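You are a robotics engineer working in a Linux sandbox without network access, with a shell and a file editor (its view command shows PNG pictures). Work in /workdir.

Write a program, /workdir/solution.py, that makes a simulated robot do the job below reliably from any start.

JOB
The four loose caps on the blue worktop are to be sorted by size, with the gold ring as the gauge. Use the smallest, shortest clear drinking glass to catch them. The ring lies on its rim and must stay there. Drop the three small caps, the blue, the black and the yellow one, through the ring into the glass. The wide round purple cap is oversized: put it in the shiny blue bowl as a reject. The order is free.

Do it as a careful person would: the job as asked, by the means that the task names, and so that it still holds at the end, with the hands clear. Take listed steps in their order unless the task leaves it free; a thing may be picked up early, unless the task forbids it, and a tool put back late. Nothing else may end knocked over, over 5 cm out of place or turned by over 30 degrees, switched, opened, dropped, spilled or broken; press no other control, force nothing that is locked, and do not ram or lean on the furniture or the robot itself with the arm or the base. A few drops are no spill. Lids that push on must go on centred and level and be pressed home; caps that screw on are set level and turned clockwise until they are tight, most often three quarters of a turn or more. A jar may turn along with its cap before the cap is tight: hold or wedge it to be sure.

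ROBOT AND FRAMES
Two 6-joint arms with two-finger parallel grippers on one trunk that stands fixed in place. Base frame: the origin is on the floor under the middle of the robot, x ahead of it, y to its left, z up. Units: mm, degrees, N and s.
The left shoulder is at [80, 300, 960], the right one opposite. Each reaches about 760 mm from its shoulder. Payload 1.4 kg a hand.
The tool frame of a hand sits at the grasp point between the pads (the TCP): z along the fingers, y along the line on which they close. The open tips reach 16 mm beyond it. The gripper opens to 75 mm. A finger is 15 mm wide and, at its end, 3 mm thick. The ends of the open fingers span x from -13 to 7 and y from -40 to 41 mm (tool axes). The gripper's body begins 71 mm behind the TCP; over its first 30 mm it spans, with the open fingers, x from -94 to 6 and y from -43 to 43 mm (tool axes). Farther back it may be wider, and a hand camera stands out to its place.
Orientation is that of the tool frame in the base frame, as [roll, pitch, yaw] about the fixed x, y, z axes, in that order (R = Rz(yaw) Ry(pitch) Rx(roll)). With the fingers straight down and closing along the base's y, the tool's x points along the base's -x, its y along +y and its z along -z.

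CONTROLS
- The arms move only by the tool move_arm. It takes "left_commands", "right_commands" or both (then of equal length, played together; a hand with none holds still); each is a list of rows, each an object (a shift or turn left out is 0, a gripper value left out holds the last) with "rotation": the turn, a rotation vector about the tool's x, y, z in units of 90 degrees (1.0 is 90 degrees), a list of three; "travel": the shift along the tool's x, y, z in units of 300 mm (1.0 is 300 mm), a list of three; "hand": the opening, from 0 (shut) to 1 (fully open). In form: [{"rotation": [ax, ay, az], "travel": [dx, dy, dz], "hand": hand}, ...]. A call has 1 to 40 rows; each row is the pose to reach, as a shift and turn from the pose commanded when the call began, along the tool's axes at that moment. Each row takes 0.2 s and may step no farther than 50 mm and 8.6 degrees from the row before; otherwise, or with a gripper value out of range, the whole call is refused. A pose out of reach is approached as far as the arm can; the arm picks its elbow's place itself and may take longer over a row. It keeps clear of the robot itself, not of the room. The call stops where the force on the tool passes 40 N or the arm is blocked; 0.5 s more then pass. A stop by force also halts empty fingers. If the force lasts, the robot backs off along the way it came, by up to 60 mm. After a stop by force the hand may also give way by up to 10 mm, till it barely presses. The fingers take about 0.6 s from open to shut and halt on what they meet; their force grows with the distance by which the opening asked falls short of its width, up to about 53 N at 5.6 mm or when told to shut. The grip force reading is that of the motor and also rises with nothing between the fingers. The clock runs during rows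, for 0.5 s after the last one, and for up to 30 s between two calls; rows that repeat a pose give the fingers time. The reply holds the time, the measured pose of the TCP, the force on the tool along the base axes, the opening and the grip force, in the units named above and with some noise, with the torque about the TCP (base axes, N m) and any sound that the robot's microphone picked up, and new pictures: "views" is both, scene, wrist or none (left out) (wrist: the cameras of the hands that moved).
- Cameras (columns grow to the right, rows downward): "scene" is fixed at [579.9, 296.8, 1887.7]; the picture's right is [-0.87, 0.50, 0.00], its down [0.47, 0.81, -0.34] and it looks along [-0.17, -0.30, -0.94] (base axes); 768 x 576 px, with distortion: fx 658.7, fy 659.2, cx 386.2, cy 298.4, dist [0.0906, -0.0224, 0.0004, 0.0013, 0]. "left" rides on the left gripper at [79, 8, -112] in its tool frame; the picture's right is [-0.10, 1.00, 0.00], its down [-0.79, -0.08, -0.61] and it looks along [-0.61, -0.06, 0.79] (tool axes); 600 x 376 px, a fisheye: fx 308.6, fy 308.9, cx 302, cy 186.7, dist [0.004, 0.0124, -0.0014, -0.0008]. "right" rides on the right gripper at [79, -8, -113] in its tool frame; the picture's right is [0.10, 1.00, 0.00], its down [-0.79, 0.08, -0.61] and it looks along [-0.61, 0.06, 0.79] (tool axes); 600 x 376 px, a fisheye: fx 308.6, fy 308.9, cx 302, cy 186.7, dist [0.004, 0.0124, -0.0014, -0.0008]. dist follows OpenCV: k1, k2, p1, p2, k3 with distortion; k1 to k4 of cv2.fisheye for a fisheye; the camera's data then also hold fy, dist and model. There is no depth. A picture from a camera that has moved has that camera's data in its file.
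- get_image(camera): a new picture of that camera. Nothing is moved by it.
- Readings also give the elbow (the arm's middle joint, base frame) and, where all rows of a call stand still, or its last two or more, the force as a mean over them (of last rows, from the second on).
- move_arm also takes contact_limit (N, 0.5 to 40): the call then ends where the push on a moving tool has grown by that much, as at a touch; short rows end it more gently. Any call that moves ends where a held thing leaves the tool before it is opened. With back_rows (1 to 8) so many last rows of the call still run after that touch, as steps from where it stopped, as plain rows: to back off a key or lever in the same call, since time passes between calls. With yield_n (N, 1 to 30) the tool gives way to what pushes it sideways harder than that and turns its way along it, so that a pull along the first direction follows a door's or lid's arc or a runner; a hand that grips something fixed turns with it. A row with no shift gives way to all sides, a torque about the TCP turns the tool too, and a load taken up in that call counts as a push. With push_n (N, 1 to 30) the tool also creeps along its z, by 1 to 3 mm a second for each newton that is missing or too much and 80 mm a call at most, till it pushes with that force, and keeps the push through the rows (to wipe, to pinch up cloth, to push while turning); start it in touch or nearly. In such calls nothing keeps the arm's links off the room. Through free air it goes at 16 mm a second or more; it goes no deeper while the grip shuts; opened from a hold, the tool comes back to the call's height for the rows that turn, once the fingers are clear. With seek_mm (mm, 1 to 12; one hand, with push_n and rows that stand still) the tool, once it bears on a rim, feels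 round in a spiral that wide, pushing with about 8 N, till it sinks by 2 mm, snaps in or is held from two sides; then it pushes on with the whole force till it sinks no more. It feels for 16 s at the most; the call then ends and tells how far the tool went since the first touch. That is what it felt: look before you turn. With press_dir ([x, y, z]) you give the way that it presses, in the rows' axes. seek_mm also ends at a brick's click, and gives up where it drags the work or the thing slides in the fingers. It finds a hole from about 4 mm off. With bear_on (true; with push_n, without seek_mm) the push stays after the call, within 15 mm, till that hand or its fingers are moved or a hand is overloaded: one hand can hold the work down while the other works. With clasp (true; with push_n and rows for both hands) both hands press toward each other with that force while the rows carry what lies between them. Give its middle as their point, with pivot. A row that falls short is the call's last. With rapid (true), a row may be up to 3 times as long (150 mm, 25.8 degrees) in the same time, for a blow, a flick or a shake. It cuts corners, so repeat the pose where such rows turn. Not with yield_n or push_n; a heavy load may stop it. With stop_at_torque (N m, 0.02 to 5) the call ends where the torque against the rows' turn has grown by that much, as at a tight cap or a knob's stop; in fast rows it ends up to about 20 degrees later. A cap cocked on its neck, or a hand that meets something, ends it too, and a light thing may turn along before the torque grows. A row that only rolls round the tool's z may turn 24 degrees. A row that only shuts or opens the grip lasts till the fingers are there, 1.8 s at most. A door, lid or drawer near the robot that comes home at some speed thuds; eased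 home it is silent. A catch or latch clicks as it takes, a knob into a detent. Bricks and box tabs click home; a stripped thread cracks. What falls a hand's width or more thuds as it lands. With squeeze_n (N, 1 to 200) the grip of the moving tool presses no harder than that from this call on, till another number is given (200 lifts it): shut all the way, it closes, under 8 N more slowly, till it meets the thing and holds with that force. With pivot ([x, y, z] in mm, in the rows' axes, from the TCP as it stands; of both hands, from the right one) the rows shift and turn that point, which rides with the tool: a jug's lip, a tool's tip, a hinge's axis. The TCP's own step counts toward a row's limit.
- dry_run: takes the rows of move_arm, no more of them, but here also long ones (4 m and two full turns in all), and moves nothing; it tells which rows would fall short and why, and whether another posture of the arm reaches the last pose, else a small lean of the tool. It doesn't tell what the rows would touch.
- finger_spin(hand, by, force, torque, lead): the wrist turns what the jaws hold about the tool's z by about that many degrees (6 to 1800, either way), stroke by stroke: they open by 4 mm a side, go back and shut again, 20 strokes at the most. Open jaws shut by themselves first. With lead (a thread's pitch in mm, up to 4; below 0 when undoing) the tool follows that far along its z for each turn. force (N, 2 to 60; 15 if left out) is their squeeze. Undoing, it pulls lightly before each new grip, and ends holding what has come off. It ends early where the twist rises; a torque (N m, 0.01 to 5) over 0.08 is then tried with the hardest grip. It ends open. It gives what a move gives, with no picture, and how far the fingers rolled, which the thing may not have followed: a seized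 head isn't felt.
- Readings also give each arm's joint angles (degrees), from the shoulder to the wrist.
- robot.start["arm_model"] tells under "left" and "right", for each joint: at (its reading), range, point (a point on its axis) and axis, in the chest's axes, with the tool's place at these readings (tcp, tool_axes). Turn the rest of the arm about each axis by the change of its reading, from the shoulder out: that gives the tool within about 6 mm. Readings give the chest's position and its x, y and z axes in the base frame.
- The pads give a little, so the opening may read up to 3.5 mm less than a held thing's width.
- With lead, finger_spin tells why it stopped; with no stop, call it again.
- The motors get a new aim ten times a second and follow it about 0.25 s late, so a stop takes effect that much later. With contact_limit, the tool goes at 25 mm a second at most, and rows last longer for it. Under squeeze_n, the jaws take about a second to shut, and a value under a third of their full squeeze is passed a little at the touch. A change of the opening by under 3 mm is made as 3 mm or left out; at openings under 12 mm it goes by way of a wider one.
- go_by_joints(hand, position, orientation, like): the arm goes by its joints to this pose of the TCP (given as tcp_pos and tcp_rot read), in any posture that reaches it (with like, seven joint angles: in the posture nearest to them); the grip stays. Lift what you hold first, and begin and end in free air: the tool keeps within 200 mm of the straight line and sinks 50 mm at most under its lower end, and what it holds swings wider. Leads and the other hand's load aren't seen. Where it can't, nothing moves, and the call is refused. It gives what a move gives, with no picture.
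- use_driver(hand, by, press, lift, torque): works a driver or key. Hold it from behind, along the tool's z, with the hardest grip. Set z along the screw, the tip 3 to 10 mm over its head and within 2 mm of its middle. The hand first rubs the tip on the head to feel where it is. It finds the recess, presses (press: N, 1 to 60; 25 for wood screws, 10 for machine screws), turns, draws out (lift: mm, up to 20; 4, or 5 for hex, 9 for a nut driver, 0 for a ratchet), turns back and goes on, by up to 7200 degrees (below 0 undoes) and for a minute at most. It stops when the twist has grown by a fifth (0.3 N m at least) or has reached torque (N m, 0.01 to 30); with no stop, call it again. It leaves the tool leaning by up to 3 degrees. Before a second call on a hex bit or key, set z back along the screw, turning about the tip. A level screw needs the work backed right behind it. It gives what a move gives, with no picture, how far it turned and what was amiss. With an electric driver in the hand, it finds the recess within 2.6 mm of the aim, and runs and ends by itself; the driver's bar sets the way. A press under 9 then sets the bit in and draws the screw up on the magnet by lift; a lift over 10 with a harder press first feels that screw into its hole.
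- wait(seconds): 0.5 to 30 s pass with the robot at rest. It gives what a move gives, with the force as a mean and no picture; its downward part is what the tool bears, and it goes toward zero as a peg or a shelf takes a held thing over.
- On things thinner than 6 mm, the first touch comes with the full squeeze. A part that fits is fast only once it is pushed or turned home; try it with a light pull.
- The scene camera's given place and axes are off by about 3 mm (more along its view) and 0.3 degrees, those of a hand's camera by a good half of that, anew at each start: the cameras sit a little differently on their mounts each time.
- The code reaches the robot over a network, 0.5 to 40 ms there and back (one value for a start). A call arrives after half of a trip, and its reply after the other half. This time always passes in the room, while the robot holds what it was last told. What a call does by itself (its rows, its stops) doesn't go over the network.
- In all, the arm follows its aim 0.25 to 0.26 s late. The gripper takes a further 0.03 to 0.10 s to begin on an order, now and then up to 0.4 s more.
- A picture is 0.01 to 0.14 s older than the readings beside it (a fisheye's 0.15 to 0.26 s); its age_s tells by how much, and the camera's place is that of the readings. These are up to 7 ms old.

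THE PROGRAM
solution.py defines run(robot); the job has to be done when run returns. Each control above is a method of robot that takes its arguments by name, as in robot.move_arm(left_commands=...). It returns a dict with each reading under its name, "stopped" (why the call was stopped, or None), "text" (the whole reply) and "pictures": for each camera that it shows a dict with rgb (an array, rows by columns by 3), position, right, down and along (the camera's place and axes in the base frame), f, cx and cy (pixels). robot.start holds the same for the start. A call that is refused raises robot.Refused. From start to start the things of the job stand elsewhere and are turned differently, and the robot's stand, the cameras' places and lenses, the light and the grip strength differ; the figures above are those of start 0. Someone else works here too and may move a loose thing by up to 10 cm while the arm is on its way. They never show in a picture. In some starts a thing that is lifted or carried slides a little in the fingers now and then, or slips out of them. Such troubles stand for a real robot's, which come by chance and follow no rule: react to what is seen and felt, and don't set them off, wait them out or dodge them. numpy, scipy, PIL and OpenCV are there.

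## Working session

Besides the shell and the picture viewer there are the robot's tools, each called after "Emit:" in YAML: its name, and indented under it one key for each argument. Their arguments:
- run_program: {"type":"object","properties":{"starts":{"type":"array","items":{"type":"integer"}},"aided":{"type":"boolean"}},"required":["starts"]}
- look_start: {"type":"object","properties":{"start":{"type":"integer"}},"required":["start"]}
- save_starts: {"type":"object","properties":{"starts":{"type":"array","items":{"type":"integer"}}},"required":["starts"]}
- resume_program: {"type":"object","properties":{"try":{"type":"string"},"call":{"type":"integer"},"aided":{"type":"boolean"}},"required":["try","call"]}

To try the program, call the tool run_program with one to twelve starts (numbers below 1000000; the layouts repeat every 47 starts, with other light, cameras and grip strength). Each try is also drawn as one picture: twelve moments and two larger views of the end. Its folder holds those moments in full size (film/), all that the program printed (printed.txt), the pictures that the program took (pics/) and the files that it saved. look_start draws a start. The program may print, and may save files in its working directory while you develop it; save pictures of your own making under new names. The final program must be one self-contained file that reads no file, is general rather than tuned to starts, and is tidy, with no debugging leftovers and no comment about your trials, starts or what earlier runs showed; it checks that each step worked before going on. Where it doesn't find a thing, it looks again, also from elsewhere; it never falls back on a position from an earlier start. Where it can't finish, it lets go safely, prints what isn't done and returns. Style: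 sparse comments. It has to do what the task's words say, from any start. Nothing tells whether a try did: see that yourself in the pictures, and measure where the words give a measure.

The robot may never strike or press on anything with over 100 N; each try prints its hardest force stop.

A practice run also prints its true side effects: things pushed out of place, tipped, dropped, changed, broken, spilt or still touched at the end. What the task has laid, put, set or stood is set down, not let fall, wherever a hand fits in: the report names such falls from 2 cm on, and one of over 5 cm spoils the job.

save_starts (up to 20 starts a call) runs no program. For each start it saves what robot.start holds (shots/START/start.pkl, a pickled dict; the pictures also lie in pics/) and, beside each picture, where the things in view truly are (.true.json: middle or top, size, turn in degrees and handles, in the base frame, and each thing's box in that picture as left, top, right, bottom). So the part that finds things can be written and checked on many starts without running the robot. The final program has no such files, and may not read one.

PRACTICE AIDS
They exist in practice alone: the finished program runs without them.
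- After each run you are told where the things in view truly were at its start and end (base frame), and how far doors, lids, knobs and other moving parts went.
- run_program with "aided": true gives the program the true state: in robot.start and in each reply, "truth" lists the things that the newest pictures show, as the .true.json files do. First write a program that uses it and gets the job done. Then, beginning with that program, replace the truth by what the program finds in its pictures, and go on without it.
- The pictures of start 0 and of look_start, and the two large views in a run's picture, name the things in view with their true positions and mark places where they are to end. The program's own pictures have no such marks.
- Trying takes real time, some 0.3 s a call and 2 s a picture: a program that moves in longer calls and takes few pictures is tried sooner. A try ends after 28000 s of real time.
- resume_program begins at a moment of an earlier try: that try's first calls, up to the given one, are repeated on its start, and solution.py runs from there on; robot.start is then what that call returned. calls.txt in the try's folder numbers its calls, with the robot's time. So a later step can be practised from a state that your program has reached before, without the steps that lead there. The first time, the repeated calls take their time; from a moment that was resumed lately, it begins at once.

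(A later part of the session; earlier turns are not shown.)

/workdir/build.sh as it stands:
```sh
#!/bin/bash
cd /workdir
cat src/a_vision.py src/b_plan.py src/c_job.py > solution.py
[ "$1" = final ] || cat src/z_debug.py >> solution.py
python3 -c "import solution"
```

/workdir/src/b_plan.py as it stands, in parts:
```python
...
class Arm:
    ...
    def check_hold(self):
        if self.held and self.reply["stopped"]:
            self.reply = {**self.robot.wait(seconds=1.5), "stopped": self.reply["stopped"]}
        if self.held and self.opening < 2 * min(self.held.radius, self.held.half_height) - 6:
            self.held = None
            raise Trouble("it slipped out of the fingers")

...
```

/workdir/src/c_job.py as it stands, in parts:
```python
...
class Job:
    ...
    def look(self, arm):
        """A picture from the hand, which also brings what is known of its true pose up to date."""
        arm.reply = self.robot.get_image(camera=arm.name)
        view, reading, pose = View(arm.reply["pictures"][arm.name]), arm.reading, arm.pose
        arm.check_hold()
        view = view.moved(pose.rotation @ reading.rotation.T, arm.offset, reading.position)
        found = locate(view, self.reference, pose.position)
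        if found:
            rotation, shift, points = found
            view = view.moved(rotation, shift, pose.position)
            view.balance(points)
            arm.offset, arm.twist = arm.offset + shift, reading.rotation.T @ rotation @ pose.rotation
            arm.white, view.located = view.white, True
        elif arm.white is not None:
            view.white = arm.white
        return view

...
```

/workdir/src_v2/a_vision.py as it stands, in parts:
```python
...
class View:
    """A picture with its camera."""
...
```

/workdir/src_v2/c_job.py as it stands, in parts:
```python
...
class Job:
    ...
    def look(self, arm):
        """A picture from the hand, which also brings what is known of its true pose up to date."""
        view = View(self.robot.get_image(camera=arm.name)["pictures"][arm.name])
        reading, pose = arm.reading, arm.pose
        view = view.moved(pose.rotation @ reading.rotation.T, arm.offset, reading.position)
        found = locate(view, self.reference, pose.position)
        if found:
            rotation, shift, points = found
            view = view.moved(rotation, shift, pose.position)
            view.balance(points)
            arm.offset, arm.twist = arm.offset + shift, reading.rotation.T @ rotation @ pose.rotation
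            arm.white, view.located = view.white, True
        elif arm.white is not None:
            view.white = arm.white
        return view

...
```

Emit:
run_program:
  starts: [8,10,11,13,14,15,16,17]
  aided: true

```text
start 8: the program ran to its end; ended at 14 s after 9 calls; force stops 0; side effects: none; picture: runs/011_start8/film.png
truly, at the start (base frame, mm): lid middle [590.0, -190.0, 923.0], turned -180.0 degrees; glass top [509.0, -123.0, 921.0], turned -177.0 degrees; lid middle [510.0, -200.0, 923.0], turned -180.0 degrees; lid middle [540.0, -270.0, 923.0], turned -180.0 degrees; lid middle [500.0, 40.0, 934.0], turned -180.0 degrees; breakfast bowl top [528.0, 179.0, 920.0], turned 79.0 degrees; jar ring middle [509.0, -123.0, 1012.0], turned -177.0 degrees; cereal bowl middle [528.0, 179.0, 942.0], turned 79.0 degrees; drinking glass middle [509.0, -123.0, 959.0], turned -177.0 degrees; tall tumbler middle [600.0, -400.0, 994.0], turned -180.0 degrees; jar gripper middle [570.0, -502.0, 927.0], turned -120.0 degrees; blue leaflet middle [630.0, 378.0, 914.0], its own corners [[800.0, 441.0, 914.0], [460.0, 440.0, 914.0], [460.0, 316.0, 914.0], [800.0, 316.0, 914.0]], 100% lying open; stapler arm middle [686.0, 375.0, 957.0], turned to -0.0 degrees (shut 0.0, open 6.0); cross screwdriver middle [500.0, -660.0, 929.0], turned -96.0 degrees; wide drawer middle [661.0, -119.0, 761.0], slid to 0.0 (shut 0.0, open 354.0); stapler middle [700.0, 375.0, 935.0], turned -90.0 degrees
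truly, at the end (base frame, mm): lid middle [590.0, -190.0, 923.0], turned -180.0 degrees; glass top [509.0, -123.0, 921.0], turned -177.0 degrees; lid middle [510.0, -200.0, 923.0], turned -180.0 degrees; lid middle [540.0, -270.0, 923.0], turned -180.0 degrees; lid middle [500.0, 40.0, 934.0], turned -180.0 degrees; breakfast bowl top [528.0, 179.0, 920.0], turned 79.0 degrees; jar ring middle [509.0, -123.0, 1012.0], turned -177.0 degrees; drinking glass middle [509.0, -123.0, 959.0], turned -177.0 degrees; tall tumbler middle [600.0, -400.0, 994.0], turned -180.0 degrees; cereal bowl middle [528.0, 179.0, 942.0], turned 79.0 degrees; jar gripper middle [570.0, -502.0, 927.0], turned -120.0 degrees; coffee maker pod lid middle [763.0, -275.0, 1204.0], turned to -0.0 degrees (shut 0.0, open 95.0); snack box middle [730.0, -392.0, 934.0], turned 180.0 degrees; blue leaflet middle [630.0, 378.0, 914.0], its own corners [[800.0, 441.0, 914.0], [460.0, 440.0, 914.0], [460.0, 316.0, 914.0], [800.0, 316.0, 914.0]], 100% lying open; air fryer heat dial middle [686.0, -544.0, 1189.0], turned to 0.0 degrees (shut 0.0, open 270.0); glass coffee pot middle [759.0, -149.0, 1006.0], turned -62.0 degrees
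truly, parts that move: stapler arm turns from 0 (shut) to 6 (open) degrees: -0 at the start, -0 to -0 on the way, -0 at the end; wide drawer slides from 0 (shut) to 354 (open) mm: 0 at the start, 0 to 0 on the way, 0 at the end; narrow drawer slides from 0 (shut) to 354 (open) mm: 0 at the start, 0 to 0 on the way, 0 at the end; coffee maker pod lid turns from 0 (shut) to 95 (open) degrees: -0 at the start, -0 to -0 on the way, -0 at the end; air fryer heat dial turns from 0 (shut) to 270 (open) degrees: 0 at the start, 0 to 0 on the way, 0 at the end
CRASH

start 10: the program ran to its end; ended at 14 s after 9 calls; force stops 0; side effects: none; picture: runs/011_start10/film.png
truly, at the start (base frame, mm): lid middle [590.0, -90.0, 923.0], turned -180.0 degrees; glass top [532.0, 28.0, 921.0], turned -121.0 degrees; lid middle [510.0, -100.0, 923.0], turned -180.0 degrees; lid middle [540.0, -170.0, 923.0], turned -180.0 degrees; lid middle [500.0, 140.0, 934.0], turned -180.0 degrees; breakfast bowl top [648.0, 196.0, 920.0], turned 155.0 degrees; jar ring middle [532.0, 28.0, 1012.0], turned -121.0 degrees; jar gripper middle [570.0, -402.0, 927.0], turned -120.0 degrees; tall tumbler middle [600.0, -300.0, 994.0], turned -180.0 degrees; cross screwdriver middle [500.0, -560.0, 929.0], turned -96.0 degrees; drinking glass middle [532.0, 28.0, 959.0], turned -121.0 degrees; cereal bowl middle [648.0, 196.0, 942.0], turned 155.0 degrees; blue leaflet middle [630.0, 478.0, 914.0], its own corners [[800.0, 541.0, 914.0], [460.0, 540.0, 914.0], [460.0, 416.0, 914.0], [800.0, 416.0, 914.0]], 100% lying open; narrow drawer middle [663.0, -411.0, 764.0], slid to 0.0 (shut 0.0, open 354.0); stapler arm middle [686.0, 475.0, 957.0], turned to -0.0 degrees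 (shut 0.0, open 6.0); snack box middle [730.0, -292.0, 934.0], turned 180.0 degrees
truly, at the end (base frame, mm): lid middle [590.0, -90.0, 923.0], turned -180.0 degrees; glass top [532.0, 28.0, 921.0], turned -121.0 degrees; lid middle [510.0, -100.0, 923.0], turned -180.0 degrees; lid middle [540.0, -170.0, 923.0], turned -180.0 degrees; lid middle [500.0, 140.0, 934.0], turned -180.0 degrees; breakfast bowl top [648.0, 196.0, 920.0], turned 155.0 degrees; jar ring middle [532.0, 28.0, 1012.0], turned -121.0 degrees; tall tumbler middle [600.0, -300.0, 994.0], turned -180.0 degrees; jar gripper middle [570.0, -402.0, 927.0], turned -120.0 degrees; drinking glass middle [532.0, 28.0, 959.0], turned -121.0 degrees; snack box middle [730.0, -292.0, 934.0], turned 180.0 degrees; coffee maker pod lid middle [763.0, -175.0, 1204.0], turned to -0.0 degrees (shut 0.0, open 95.0); air fryer heat dial middle [686.0, -444.0, 1189.0], turned to 0.0 degrees (shut 0.0, open 270.0); cross screwdriver middle [500.0, -560.0, 929.0], turned -96.0 degrees; blue leaflet middle [630.0, 478.0, 914.0], its own corners [[800.0, 541.0, 914.0], [460.0, 540.0, 914.0], [460.0, 416.0, 914.0], [800.0, 416.0, 914.0]], 100% lying open; glass coffee pot middle [759.0, -49.0, 1006.0], turned -62.0 degrees
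truly, parts that move: narrow drawer slides from 0 (shut) to 354 (open) mm: 0 at the start, 0 to 0 on the way, 0 at the end; stapler arm turns from 0 (shut) to 6 (open) degrees: -0 at the start, -0 to -0 on the way, -0 at the end; coffee maker pod lid turns from 0 (shut) to 95 (open) degrees: -0 at the start, -0 to -0 on the way, -0 at the end; air fryer heat dial turns from 0 (shut) to 270 (open) degrees: 0 at the start, 0 to 0 on the way, 0 at the end
CRASH

start 11: the program ran to its end; ended at 14 s after 9 calls; force stops 0; side effects: none; picture: runs/011_start11/film.png
truly, at the start (base frame, mm): lid middle [640.0, -140.0, 923.0], turned -180.0 degrees; glass top [612.0, -56.0, 921.0], turned -56.0 degrees; lid middle [560.0, -150.0, 923.0], turned -180.0 degrees; lid middle [590.0, -220.0, 923.0], turned -180.0 degrees; lid middle [550.0, 90.0, 934.0], turned -180.0 degrees; breakfast bowl top [644.0, 256.0, 920.0], turned -179.0 degrees; jar ring middle [612.0, -56.0, 1012.0], turned -56.0 degrees; cereal bowl middle [644.0, 256.0, 942.0], turned -179.0 degrees; jar gripper middle [620.0, -452.0, 927.0], turned -120.0 degrees; tall tumbler middle [650.0, -350.0, 994.0], turned -180.0 degrees; blue leaflet middle [680.0, 428.0, 914.0], its own corners [[850.0, 491.0, 914.0], [510.0, 490.0, 914.0], [510.0, 366.0, 914.0], [850.0, 366.0, 914.0]], 100% lying open; drinking glass middle [612.0, -56.0, 959.0], turned -56.0 degrees; cross screwdriver middle [550.0, -610.0, 929.0], turned -96.0 degrees; stapler arm middle [736.0, 425.0, 957.0], turned to -0.0 degrees (shut 0.0, open 6.0); narrow drawer middle [713.0, -461.0, 764.0], slid to 0.0 (shut 0.0, open 354.0); snack box middle [780.0, -342.0, 934.0], turned 180.0 degrees
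truly, at the end (base frame, mm): lid middle [640.0, -140.0, 923.0], turned -180.0 degrees; glass top [612.0, -56.0, 921.0], turned -56.0 degrees; lid middle [560.0, -150.0, 923.0], turned -180.0 degrees; lid middle [590.0, -220.0, 923.0], turned -180.0 degrees; lid middle [550.0, 90.0, 934.0], turned -180.0 degrees; breakfast bowl top [644.0, 256.0, 920.0], turned -179.0 degrees; jar ring middle [612.0, -56.0, 1012.0], turned -56.0 degrees; tall tumbler middle [650.0, -350.0, 994.0], turned -180.0 degrees; drinking glass middle [612.0, -56.0, 959.0], turned -56.0 degrees; jar gripper middle [620.0, -452.0, 927.0], turned -120.0 degrees; snack box middle [780.0, -342.0, 934.0], turned 180.0 degrees; cereal bowl middle [644.0, 256.0, 942.0], turned -179.0 degrees; air fryer heat dial middle [736.0, -494.0, 1189.0], turned to 0.0 degrees (shut 0.0, open 270.0); glass coffee pot middle [809.0, -99.0, 1006.0], turned -62.0 degrees; cross screwdriver middle [550.0, -610.0, 929.0], turned -96.0 degrees; coffee maker filter lid middle [839.0, -88.0, 1218.0], turned to -0.0 degrees (shut 0.0, open 95.0)
truly, parts that move: stapler arm turns from 0 (shut) to 6 (open) degrees: -0 at the start, -0 to -0 on the way, -0 at the end; narrow drawer slides from 0 (shut) to 354 (open) mm: 0 at the start, 0 to 0 on the way, 0 at the end; wide drawer slides from 0 (shut) to 354 (open) mm: 0 at the start, 0 to 0 on the way, 0 at the end; coffee maker filter lid turns from 0 (shut) to 95 (open) degrees: -0 at the start, -0 to -0 on the way, -0 at the end; air fryer heat dial turns from 0 (shut) to 270 (open) degrees: 0 at the start, 0 to 0 on the way, 0 at the end
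CRASH

start 13: the program ran to its end; ended at 14 s after 9 calls; force stops 0; side effects: none; picture: runs/011_start13/film.png
truly, at the start (base frame, mm): lid middle [640.0, -140.0, 923.0], turned -180.0 degrees; glass top [524.0, -25.0, 921.0], turned -148.0 degrees; lid middle [560.0, -150.0, 923.0], turned -180.0 degrees; lid middle [590.0, -220.0, 923.0], turned -180.0 degrees; lid middle [550.0, 90.0, 934.0], turned -180.0 degrees; breakfast bowl top [698.0, 120.0, 920.0], turned 88.0 degrees; jar ring middle [524.0, -25.0, 1012.0], turned -148.0 degrees; jar gripper middle [620.0, -452.0, 927.0], turned -120.0 degrees; tall tumbler middle [650.0, -350.0, 994.0], turned -180.0 degrees; drinking glass middle [524.0, -25.0, 959.0], turned -148.0 degrees; blue leaflet middle [680.0, 428.0, 914.0], its own corners [[850.0, 491.0, 914.0], [510.0, 490.0, 914.0], [510.0, 366.0, 914.0], [850.0, 366.0, 914.0]], 100% lying open; cross screwdriver middle [550.0, -610.0, 929.0], turned -96.0 degrees; cereal bowl middle [698.0, 120.0, 942.0], turned 88.0 degrees; stapler arm middle [736.0, 425.0, 957.0], turned to -0.0 degrees (shut 0.0, open 6.0); narrow drawer middle [713.0, -461.0, 764.0], slid to 0.0 (shut 0.0, open 354.0); snack box middle [780.0, -342.0, 934.0], turned 180.0 degrees
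truly, at the end (base frame, mm): lid middle [640.0, -140.0, 923.0], turned -180.0 degrees; glass top [524.0, -25.0, 921.0], turned -148.0 degrees; lid middle [560.0, -150.0, 923.0], turned -180.0 degrees; lid middle [590.0, -220.0, 923.0], turned -180.0 degrees; lid middle [550.0, 90.0, 934.0], turned -180.0 degrees; breakfast bowl top [698.0, 120.0, 920.0], turned 88.0 degrees; jar ring middle [524.0, -25.0, 1012.0], turned -148.0 degrees; tall tumbler middle [650.0, -350.0, 994.0], turned -180.0 degrees; drinking glass middle [524.0, -25.0, 959.0], turned -148.0 degrees; jar gripper middle [620.0, -452.0, 927.0], turned -120.0 degrees; coffee maker pod lid middle [813.0, -225.0, 1204.0], turned to -0.0 degrees (shut 0.0, open 95.0); snack box middle [780.0, -342.0, 934.0], turned 180.0 degrees; air fryer heat dial middle [736.0, -494.0, 1189.0], turned to 0.0 degrees (shut 0.0, open 270.0); glass coffee pot middle [809.0, -99.0, 1006.0], turned -62.0 degrees; cross screwdriver middle [550.0, -610.0, 929.0], turned -96.0 degrees; blue leaflet middle [680.0, 428.0, 914.0], its own corners [[850.0, 491.0, 914.0], [510.0, 490.0, 914.0], [510.0, 366.0, 914.0], [850.0, 366.0, 914.0]], 100% lying open
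truly, parts that move: stapler arm turns from 0 (shut) to 6 (open) degrees: -0 at the start, -0 to -0 on the way, -0 at the end; narrow drawer slides from 0 (shut) to 354 (open) mm: 0 at the start, 0 to 0 on the way, 0 at the end; wide drawer slides from 0 (shut) to 354 (open) mm: 0 at the start, 0 to 0 on the way, 0 at the end; coffee maker pod lid turns from 0 (shut) to 95 (open) degrees: -0 at the start, -0 to -0 on the way, -0 at the end; coffee maker filter lid turns from 0 (shut) to 95 (open) degrees: -0 at the start, -0 to -0 on the way, -0 at the end; air fryer heat dial turns from 0 (shut) to 270 (open) degrees: 0 at the start, 0 to 0 on the way, 0 at the end
CRASH

start 14: the program ran to its end; ended at 14 s after 9 calls; force stops 0; side effects: none; picture: runs/011_start14/film.png
truly, at the start (base frame, mm): lid middle [640.0, -140.0, 923.0], turned -180.0 degrees; glass top [596.0, -59.0, 921.0], turned 49.0 degrees; lid middle [560.0, -150.0, 923.0], turned -180.0 degrees; lid middle [590.0, -220.0, 923.0], turned -180.0 degrees; lid middle [550.0, 90.0, 934.0], turned -180.0 degrees; breakfast bowl top [700.0, 139.0, 920.0], turned -177.0 degrees; jar ring middle [596.0, -59.0, 1012.0], turned 49.0 degrees; jar gripper middle [620.0, -452.0, 927.0], turned -120.0 degrees; tall tumbler middle [650.0, -350.0, 994.0], turned -180.0 degrees; blue leaflet middle [680.0, 428.0, 914.0], its own corners [[850.0, 491.0, 914.0], [510.0, 490.0, 914.0], [510.0, 366.0, 914.0], [850.0, 366.0, 914.0]], 100% lying open; drinking glass middle [596.0, -59.0, 959.0], turned 49.0 degrees; cross screwdriver middle [550.0, -610.0, 929.0], turned -96.0 degrees; cereal bowl middle [700.0, 139.0, 942.0], turned -177.0 degrees; stapler arm middle [736.0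, 425.0, 957.0], turned to -0.0 degrees (shut 0.0, open 6.0); narrow drawer middle [713.0, -461.0, 764.0], slid to 0.0 (shut 0.0, open 354.0); snack box middle [780.0, -342.0, 934.0], turned 180.0 degrees
truly, at the end (base frame, mm): lid middle [640.0, -140.0, 923.0], turned -180.0 degrees; glass top [596.0, -59.0, 921.0], turned 49.0 degrees; lid middle [560.0, -150.0, 923.0], turned -180.0 degrees; lid middle [590.0, -220.0, 923.0], turned -180.0 degrees; lid middle [550.0, 90.0, 934.0], turned -180.0 degrees; breakfast bowl top [700.0, 139.0, 920.0], turned -177.0 degrees; jar ring middle [596.0, -59.0, 1012.0], turned 49.0 degrees; tall tumbler middle [650.0, -350.0, 994.0], turned -180.0 degrees; drinking glass middle [596.0, -59.0, 959.0], turned 49.0 degrees; jar gripper middle [620.0, -452.0, 927.0], turned -120.0 degrees; coffee maker pod lid middle [813.0, -225.0, 1204.0], turned to -0.0 degrees (shut 0.0, open 95.0); snack box middle [780.0, -342.0, 934.0], turned 180.0 degrees; air fryer heat dial middle [736.0, -494.0, 1189.0], turned to 0.0 degrees (shut 0.0, open 270.0); glass coffee pot middle [809.0, -99.0, 1006.0], turned -62.0 degrees; cross screwdriver middle [550.0, -610.0, 929.0], turned -96.0 degrees; coffee maker filter lid middle [839.0, -88.0, 1218.0], turned to -0.0 degrees (shut 0.0, open 95.0)
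truly, parts that move: stapler arm turns from 0 (shut) to 6 (open) degrees: -0 at the start, -0 to -0 on the way, -0 at the end; narrow drawer slides from 0 (shut) to 354 (open) mm: 0 at the start, 0 to 0 on the way, 0 at the end; wide drawer slides from 0 (shut) to 354 (open) mm: 0 at the start, 0 to 0 on the way, 0 at the end; air fryer heat dial turns from 0 (shut) to 270 (open) degrees: 0 at the start, 0 to 0 on the way, 0 at the end; coffee maker pod lid turns from 0 (shut) to 95 (open) degrees: -0 at the start, -0 to -0 on the way, -0 at the end; coffee maker filter lid turns from 0 (shut) to 95 (open) degrees: -0 at the start, -0 to -0 on the way, -0 at the end
CRASH

start 15: the program ran to its end; ended at 14 s after 9 calls; force stops 0; side effects: none; picture: runs/011_start15/film.png
truly, at the start (base frame, mm): lid middle [590.0, -190.0, 923.0], turned -180.0 degrees; glass top [529.0, -72.0, 921.0], turned -156.0 degrees; lid middle [510.0, -200.0, 923.0], turned -180.0 degrees; lid middle [540.0, -270.0, 923.0], turned -180.0 degrees; lid middle [500.0, 40.0, 934.0], turned -180.0 degrees; breakfast bowl top [651.0, 110.0, 920.0], turned -179.0 degrees; jar ring middle [529.0, -72.0, 1012.0], turned -156.0 degrees; tall tumbler middle [600.0, -400.0, 994.0], turned -180.0 degrees; drinking glass middle [529.0, -72.0, 959.0], turned -156.0 degrees; jar gripper middle [570.0, -502.0, 927.0], turned -120.0 degrees; blue leaflet middle [630.0, 378.0, 914.0], its own corners [[800.0, 441.0, 914.0], [460.0, 440.0, 914.0], [460.0, 316.0, 914.0], [800.0, 316.0, 914.0]], 100% lying open; stapler arm middle [686.0, 375.0, 957.0], turned to -0.0 degrees (shut 0.0, open 6.0); cereal bowl middle [651.0, 110.0, 942.0], turned -179.0 degrees; cross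 screwdriver middle [500.0, -660.0, 929.0], turned -96.0 degrees; wide drawer middle [661.0, -119.0, 761.0], slid to 0.0 (shut 0.0, open 354.0); stapler middle [700.0, 375.0, 935.0], turned -90.0 degrees
truly, at the end (base frame, mm): lid middle [590.0, -190.0, 923.0], turned -180.0 degrees; glass top [529.0, -72.0, 921.0], turned -156.0 degrees; lid middle [510.0, -200.0, 923.0], turned -180.0 degrees; lid middle [540.0, -270.0, 923.0], turned -180.0 degrees; lid middle [500.0, 40.0, 934.0], turned -180.0 degrees; breakfast bowl top [651.0, 110.0, 920.0], turned -179.0 degrees; jar ring middle [529.0, -72.0, 1012.0], turned -156.0 degrees; tall tumbler middle [600.0, -400.0, 994.0], turned -180.0 degrees; drinking glass middle [529.0, -72.0, 959.0], turned -156.0 degrees; jar gripper middle [570.0, -502.0, 927.0], turned -120.0 degrees; coffee maker pod lid middle [763.0, -275.0, 1204.0], turned to -0.0 degrees (shut 0.0, open 95.0); blue leaflet middle [630.0, 378.0, 914.0], its own corners [[800.0, 441.0, 914.0], [460.0, 440.0, 914.0], [460.0, 316.0, 914.0], [800.0, 316.0, 914.0]], 100% lying open; snack box middle [730.0, -392.0, 934.0], turned 180.0 degrees; air fryer heat dial middle [686.0, -544.0, 1189.0], turned to 0.0 degrees (shut 0.0, open 270.0); glass coffee pot middle [759.0, -149.0, 1006.0], turned -62.0 degrees; stapler arm middle [686.0, 375.0, 957.0], turned to -0.0 degrees (shut 0.0, open 6.0)
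truly, parts that move: stapler arm turns from 0 (shut) to 6 (open) degrees: -0 at the start, -0 to -0 on the way, -0 at the end; wide drawer slides from 0 (shut) to 354 (open) mm: 0 at the start, 0 to 0 on the way, 0 at the end; narrow drawer slides from 0 (shut) to 354 (open) mm: 0 at the start, 0 to 0 on the way, 0 at the end; coffee maker pod lid turns from 0 (shut) to 95 (open) degrees: -0 at the start, -0 to -0 on the way, -0 at the end; air fryer heat dial turns from 0 (shut) to 270 (open) degrees: 0 at the start, 0 to 0 on the way, 0 at the end
CRASH

start 16: the program ran to its end; ended at 14 s after 9 calls; force stops 0; side effects: none; picture: runs/011_start16/film.png
truly, at the start (base frame, mm): lid middle [640.0, -190.0, 923.0], turned -180.0 degrees; glass top [522.0, -72.0, 921.0], turned 163.0 degrees; lid middle [560.0, -200.0, 923.0], turned -180.0 degrees; lid middle [590.0, -270.0, 923.0], turned -180.0 degrees; lid middle [550.0, 40.0, 934.0], turned -180.0 degrees; breakfast bowl top [569.0, 199.0, 920.0], turned 65.0 degrees; jar ring middle [522.0, -72.0, 1012.0], turned 163.0 degrees; cereal bowl middle [569.0, 199.0, 942.0], turned 65.0 degrees; drinking glass middle [522.0, -72.0, 959.0], turned 163.0 degrees; tall tumbler middle [650.0, -400.0, 994.0], turned -180.0 degrees; blue leaflet middle [680.0, 378.0, 914.0], its own corners [[850.0, 441.0, 914.0], [510.0, 440.0, 914.0], [510.0, 316.0, 914.0], [850.0, 316.0, 914.0]], 100% lying open; jar gripper middle [620.0, -502.0, 927.0], turned -120.0 degrees; stapler arm middle [736.0, 375.0, 957.0], turned to -0.0 degrees (shut 0.0, open 6.0); stapler middle [750.0, 375.0, 935.0], turned -90.0 degrees; cross screwdriver middle [550.0, -660.0, 929.0], turned -96.0 degrees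; wide drawer middle [711.0, -119.0, 761.0], slid to 0.0 (shut 0.0, open 354.0)
truly, at the end (base frame, mm): lid middle [640.0, -190.0, 923.0], turned -180.0 degrees; glass top [522.0, -72.0, 921.0], turned 163.0 degrees; lid middle [560.0, -200.0, 923.0], turned -180.0 degrees; lid middle [590.0, -270.0, 923.0], turned -180.0 degrees; lid middle [550.0, 40.0, 934.0], turned -180.0 degrees; breakfast bowl top [569.0, 199.0, 920.0], turned 65.0 degrees; jar ring middle [522.0, -72.0, 1012.0], turned 163.0 degrees; tall tumbler middle [650.0, -400.0, 994.0], turned -180.0 degrees; drinking glass middle [522.0, -72.0, 959.0], turned 163.0 degrees; jar gripper middle [620.0, -502.0, 927.0], turned -120.0 degrees; cereal bowl middle [569.0, 199.0, 942.0], turned 65.0 degrees; snack box middle [780.0, -392.0, 934.0], turned 180.0 degrees; air fryer heat dial middle [736.0, -544.0, 1189.0], turned to 0.0 degrees (shut 0.0, open 270.0); glass coffee pot middle [809.0, -149.0, 1006.0], turned -62.0 degrees; cross screwdriver middle [550.0, -660.0, 929.0], turned -96.0 degrees; blue leaflet middle [680.0, 378.0, 914.0], its own corners [[850.0, 441.0, 914.0], [510.0, 440.0, 914.0], [510.0, 316.0, 914.0], [850.0, 316.0, 914.0]], 100% lying open
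truly, parts that move: stapler arm turns from 0 (shut) to 6 (open) degrees: -0 at the start, -0 to -0 on the way, -0 at the end; wide drawer slides from 0 (shut) to 354 (open) mm: 0 at the start, 0 to 0 on the way, 0 at the end; narrow drawer slides from 0 (shut) to 354 (open) mm: 0 at the start, 0 to 0 on the way, 0 at the end; air fryer heat dial turns from 0 (shut) to 270 (open) degrees: 0 at the start, 0 to 0 on the way, 0 at the end
CRASH

start 17: the program ran to its end; ended at 14 s after 9 calls; force stops 0; side effects: none; picture: runs/011_start17/film.png
truly, at the start (base frame, mm): lid middle [690.0, -140.0, 923.0], turned -180.0 degrees; glass top [570.0, -20.0, 921.0], turned 172.0 degrees; lid middle [610.0, -150.0, 923.0], turned -180.0 degrees; lid middle [640.0, -220.0, 923.0], turned -180.0 degrees; lid middle [600.0, 90.0, 934.0], turned -180.0 degrees; breakfast bowl top [655.0, 264.0, 920.0], turned 125.0 degrees; jar ring middle [571.0, -20.0, 1012.0], turned 172.0 degrees; cereal bowl middle [655.0, 264.0, 942.0], turned 125.0 degrees; jar gripper middle [670.0, -452.0, 927.0], turned -120.0 degrees; tall tumbler middle [700.0, -350.0, 994.0], turned -180.0 degrees; drinking glass middle [570.0, -20.0, 959.0], turned 172.0 degrees; blue leaflet middle [730.0, 428.0, 914.0], its own corners [[900.0, 491.0, 914.0], [560.0, 490.0, 914.0], [560.0, 366.0, 914.0], [900.0, 366.0, 914.0]], 100% lying open; cross screwdriver middle [600.0, -610.0, 929.0], turned -96.0 degrees; stapler arm middle [786.0, 425.0, 957.0], turned to -0.0 degrees (shut 0.0, open 6.0); narrow drawer middle [763.0, -461.0, 764.0], slid to 0.0 (shut 0.0, open 354.0); snack box middle [830.0, -342.0, 934.0], turned 180.0 degrees
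truly, at the end (base frame, mm): lid middle [690.0, -140.0, 923.0], turned -180.0 degrees; glass top [570.0, -20.0, 921.0], turned 172.0 degrees; lid middle [610.0, -150.0, 923.0], turned -180.0 degrees; lid middle [640.0, -220.0, 923.0], turned -180.0 degrees; lid middle [600.0, 90.0, 934.0], turned -180.0 degrees; breakfast bowl top [655.0, 264.0, 920.0], turned 125.0 degrees; jar ring middle [571.0, -20.0, 1012.0], turned 172.0 degrees; tall tumbler middle [700.0, -350.0, 994.0], turned -180.0 degrees; drinking glass middle [570.0, -20.0, 959.0], turned 172.0 degrees; jar gripper middle [670.0, -452.0, 927.0], turned -120.0 degrees; cereal bowl middle [655.0, 264.0, 942.0], turned 125.0 degrees; snack box middle [830.0, -342.0, 934.0], turned 180.0 degrees; cross screwdriver middle [600.0, -610.0, 929.0], turned -96.0 degrees; coffee maker pod lid middle [863.0, -225.0, 1204.0], turned to -0.0 degrees (shut 0.0, open 95.0); air fryer heat dial middle [786.0, -494.0, 1189.0], turned to 0.0 degrees (shut 0.0, open 270.0); glass coffee pot middle [859.0, -99.0, 1006.0], turned -62.0 degrees
truly, parts that move: stapler arm turns from 0 (shut) to 6 (open) degrees: -0 at the start, -0 to -0 on the way, -0 at the end; narrow drawer slides from 0 (shut) to 354 (open) mm: 0 at the start, 0 to 0 on the way, 0 at the end; wide drawer slides from 0 (shut) to 354 (open) mm: 0 at the start, 0 to 0 on the way, 0 at the end; coffee maker pod lid turns from 0 (shut) to 95 (open) degrees: -0 at the start, -0 to -0 on the way, -0 at the end; air fryer heat dial turns from 0 (shut) to 270 (open) degrees: 0 at the start, 0 to 0 on the way, 0 at the end
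CRASH
```

```bash
cd /workdir && tail -22 runs/011_start8/log.txt
```

```text
    self.sort(name)
    ~~~~~~~~~^^^^^^
  File "solution.py", line 826, in sort
    self.pick(arm, name)
    ~~~~~~~~~^^^^^^^^^^^
  File "solution.py", line 742, in pick
    cap = self.confirm(arm, name)
  File "solution.py", line 719, in confirm
    view = self.look_past(arm)
  File "solution.py", line 675, in look_past
    view = self.look(arm)
  File "solution.py", line 883, in g
    try: out = f(*a, **k)
               ~^^^^^^^^^
  File "solution.py", line 659, in look
    view, reading, pose = View(arm.reply["pictures"][arm.name]), arm.reading, arm.pose
                                                                 ^^^^^^^^^^^
  File "solution.py", line 396, in reading
    rotation = Rotation.from_euler("xyz", self.reply[f"{self.name}_tcp_rot"], degrees=True)
                                          ~~~~~~~~~~^^^^^^^^^^^^^^^^^^^^^^^^
KeyError: 'right_tcp_rot'
```

```bash
cd /workdir && python3 - <<'EOF'
p='src/c_job.py'; s=open(p).read()
s=s.replace('''        arm.reply = self.robot.get_image(camera=arm.name)
        view, reading, pose = View(arm.reply["pictures"][arm.name]), arm.reading, arm.pose
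        arm.check_hold()
''','''        view = View(self.robot.get_image(camera=arm.name)["pictures"][arm.name])
        reading, pose = arm.reading, arm.pose
''')
open(p,'w').write(s)
EOF
./build.sh; rm -rf runs/011_*
```

```text
(no output)
```

Emit:
run_program:
  starts: [8]
  aided: true

```text
start 8: the program ran to its end; ended at 194 s after 110 calls; force stops 0; side effects: none; picture: runs/012_start8/film.png
truly, at the start (base frame, mm): lid middle [590.0, -190.0, 923.0], turned -180.0 degrees; glass top [509.0, -123.0, 921.0], turned -177.0 degrees; lid middle [510.0, -200.0, 923.0], turned -180.0 degrees; lid middle [540.0, -270.0, 923.0], turned -180.0 degrees; lid middle [500.0, 40.0, 934.0], turned -180.0 degrees; breakfast bowl top [528.0, 179.0, 920.0], turned 79.0 degrees; jar ring middle [509.0, -123.0, 1012.0], turned -177.0 degrees; cereal bowl middle [528.0, 179.0, 942.0], turned 79.0 degrees; drinking glass middle [509.0, -123.0, 959.0], turned -177.0 degrees; tall tumbler middle [600.0, -400.0, 994.0], turned -180.0 degrees; jar gripper middle [570.0, -502.0, 927.0], turned -120.0 degrees; blue leaflet middle [630.0, 378.0, 914.0], its own corners [[800.0, 441.0, 914.0], [460.0, 440.0, 914.0], [460.0, 316.0, 914.0], [800.0, 316.0, 914.0]], 100% lying open; stapler arm middle [686.0, 375.0, 957.0], turned to -0.0 degrees (shut 0.0, open 6.0); cross screwdriver middle [500.0, -660.0, 929.0], turned -96.0 degrees; wide drawer middle [661.0, -119.0, 761.0], slid to 0.0 (shut 0.0, open 354.0); stapler middle [700.0, 375.0, 935.0], turned -90.0 degrees
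truly, at the end (base frame, mm): lid middle [517.0, -133.0, 955.0], turned -148.0 degrees; glass top [509.0, -123.0, 921.0], turned -177.0 degrees; lid middle [505.0, -111.0, 948.0], turned 148.0 degrees; lid middle [507.0, -121.0, 930.0], turned -162.0 degrees; lid middle [525.0, 181.0, 940.0], turned -172.0 degrees; breakfast bowl top [528.0, 179.0, 920.0], turned 79.0 degrees; jar ring middle [509.0, -123.0, 1012.0], turned -177.0 degrees; cereal bowl middle [528.0, 179.0, 942.0], turned 79.0 degrees; drinking glass middle [509.0, -123.0, 959.0], turned -177.0 degrees; tall tumbler middle [600.0, -400.0, 994.0], turned -180.0 degrees; jar gripper middle [570.0, -502.0, 927.0], turned -120.0 degrees; blue leaflet middle [630.0, 378.0, 914.0], its own corners [[800.0, 441.0, 914.0], [460.0, 440.0, 914.0], [460.0, 316.0, 914.0], [800.0, 316.0, 914.0]], 100% lying open; stapler arm middle [686.0, 375.0, 957.0], turned to -0.0 degrees (shut 0.0, open 6.0); cross screwdriver middle [500.0, -660.0, 929.0], turned -96.0 degrees; stapler middle [700.0, 375.0, 935.0], turned -90.0 degrees
truly, parts that move: stapler arm turns from 0 (shut) to 6 (open) degrees: -0 at the start, -0 to -0 on the way, -0 at the end; wide drawer slides from 0 (shut) to 354 (open) mm: 0 at the start, 0 to 0 on the way, 0 at the end; narrow drawer slides from 0 (shut) to 354 (open) mm: 0 at the start, 0 to 0 on the way, 0 at the end; coffee maker pod lid turns from 0 (shut) to 95 (open) degrees: -0 at the start, -0 to -0 on the way, -0 at the end; air fryer heat dial turns from 0 (shut) to 270 (open) degrees: 0 at the start, 0 to 0 on the way, 0 at the end; coffee maker filter lid turns from 0 (shut) to 95 (open) degrees: -0 at the start, -0 to -0 on the way, -0 at the end
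All four caps are sorted.
```

```bash
cd /workdir && python3 summ.py 012; grep settled runs/012_start8/log.txt
```

```text
012_start8 p16 held blue [1.4 0.6 4. ] s0.44; p21w bowl moved [-3.  2.  0.]  s0.90
fit black [0.85 0.85 0.85] | fit blue [1. 1. 1.] | fit bowl [0.9 0.9 0.9] | fit purple [0.99 0.99 0.99] | fit ring [0.92 0.94 0.97] | fit yellow [1. 1. 1.] | held black [0.51 0.51 0.51] | held blue [0.44 0.44 0.44] | held purple [0.68 0.68 0.68] | held yellow [0.33 0.33 0.33] | inside black [1.17 1.17 1.17] | inside blue [0.46 0.46 0.46] | inside purple [1.42 1.42 1.42] | inside yellow [0.95 0.95 0.95] | n [331. 590.5 921. ] | scene black [0.85 0.85 0.85] | scene blue [1. 1. 1.] | scene bowl [0.84 0.84 0.84] | scene purple [1. 1. 1.] | scene ring [1. 1. 1.] | scene yellow [1. 1. 1.] | settle xy [0.14 0.78 1.53] | settle z [-2.1  0.45 2.4 ] | wrist black [0.95 0.95 0.95] | wrist blue [1. 1. 1.] | wrist bowl [0.9 0.9 0.9] | wrist purple [1. 1. 1.] | wrist ring [0.86 0.88 0.93] | wrist yellow [1. 1. 1.]
  settled [1.2 0.  1.5] call 13
  settled [-0.1  0.1  0.3] call 15
  settled [-1.  -0.2  2.4] call 22
  settled [-1.  -0.  -0.8] call 24
  settled [ 0.   0.5 -0.5] call 38
  settled [-0.6 -0.1 -2.1] call 40
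  settled [ 0.5  0.4 -2.1] call 48
  settled [ 0.4  0.6 -0.1] call 51
  settled [-0.9 -0.8 -0.3] call 64
  settled [1.  0.7 1. ] call 66
  settled [-1.3  0.8 -1.1] call 73
  settled [-0.6 -0.5  0.6] call 75
  settled [-0.8  0.9 -3.5] call 89
  settled [ 0.3 -0.4  1.4] call 91
  settled [ 0.8 -0.1  1.9] call 99
  settled [ 1.  -0.7  3. ] call 102
  settled [ 0.6 -0.5  1.1] call 103
```

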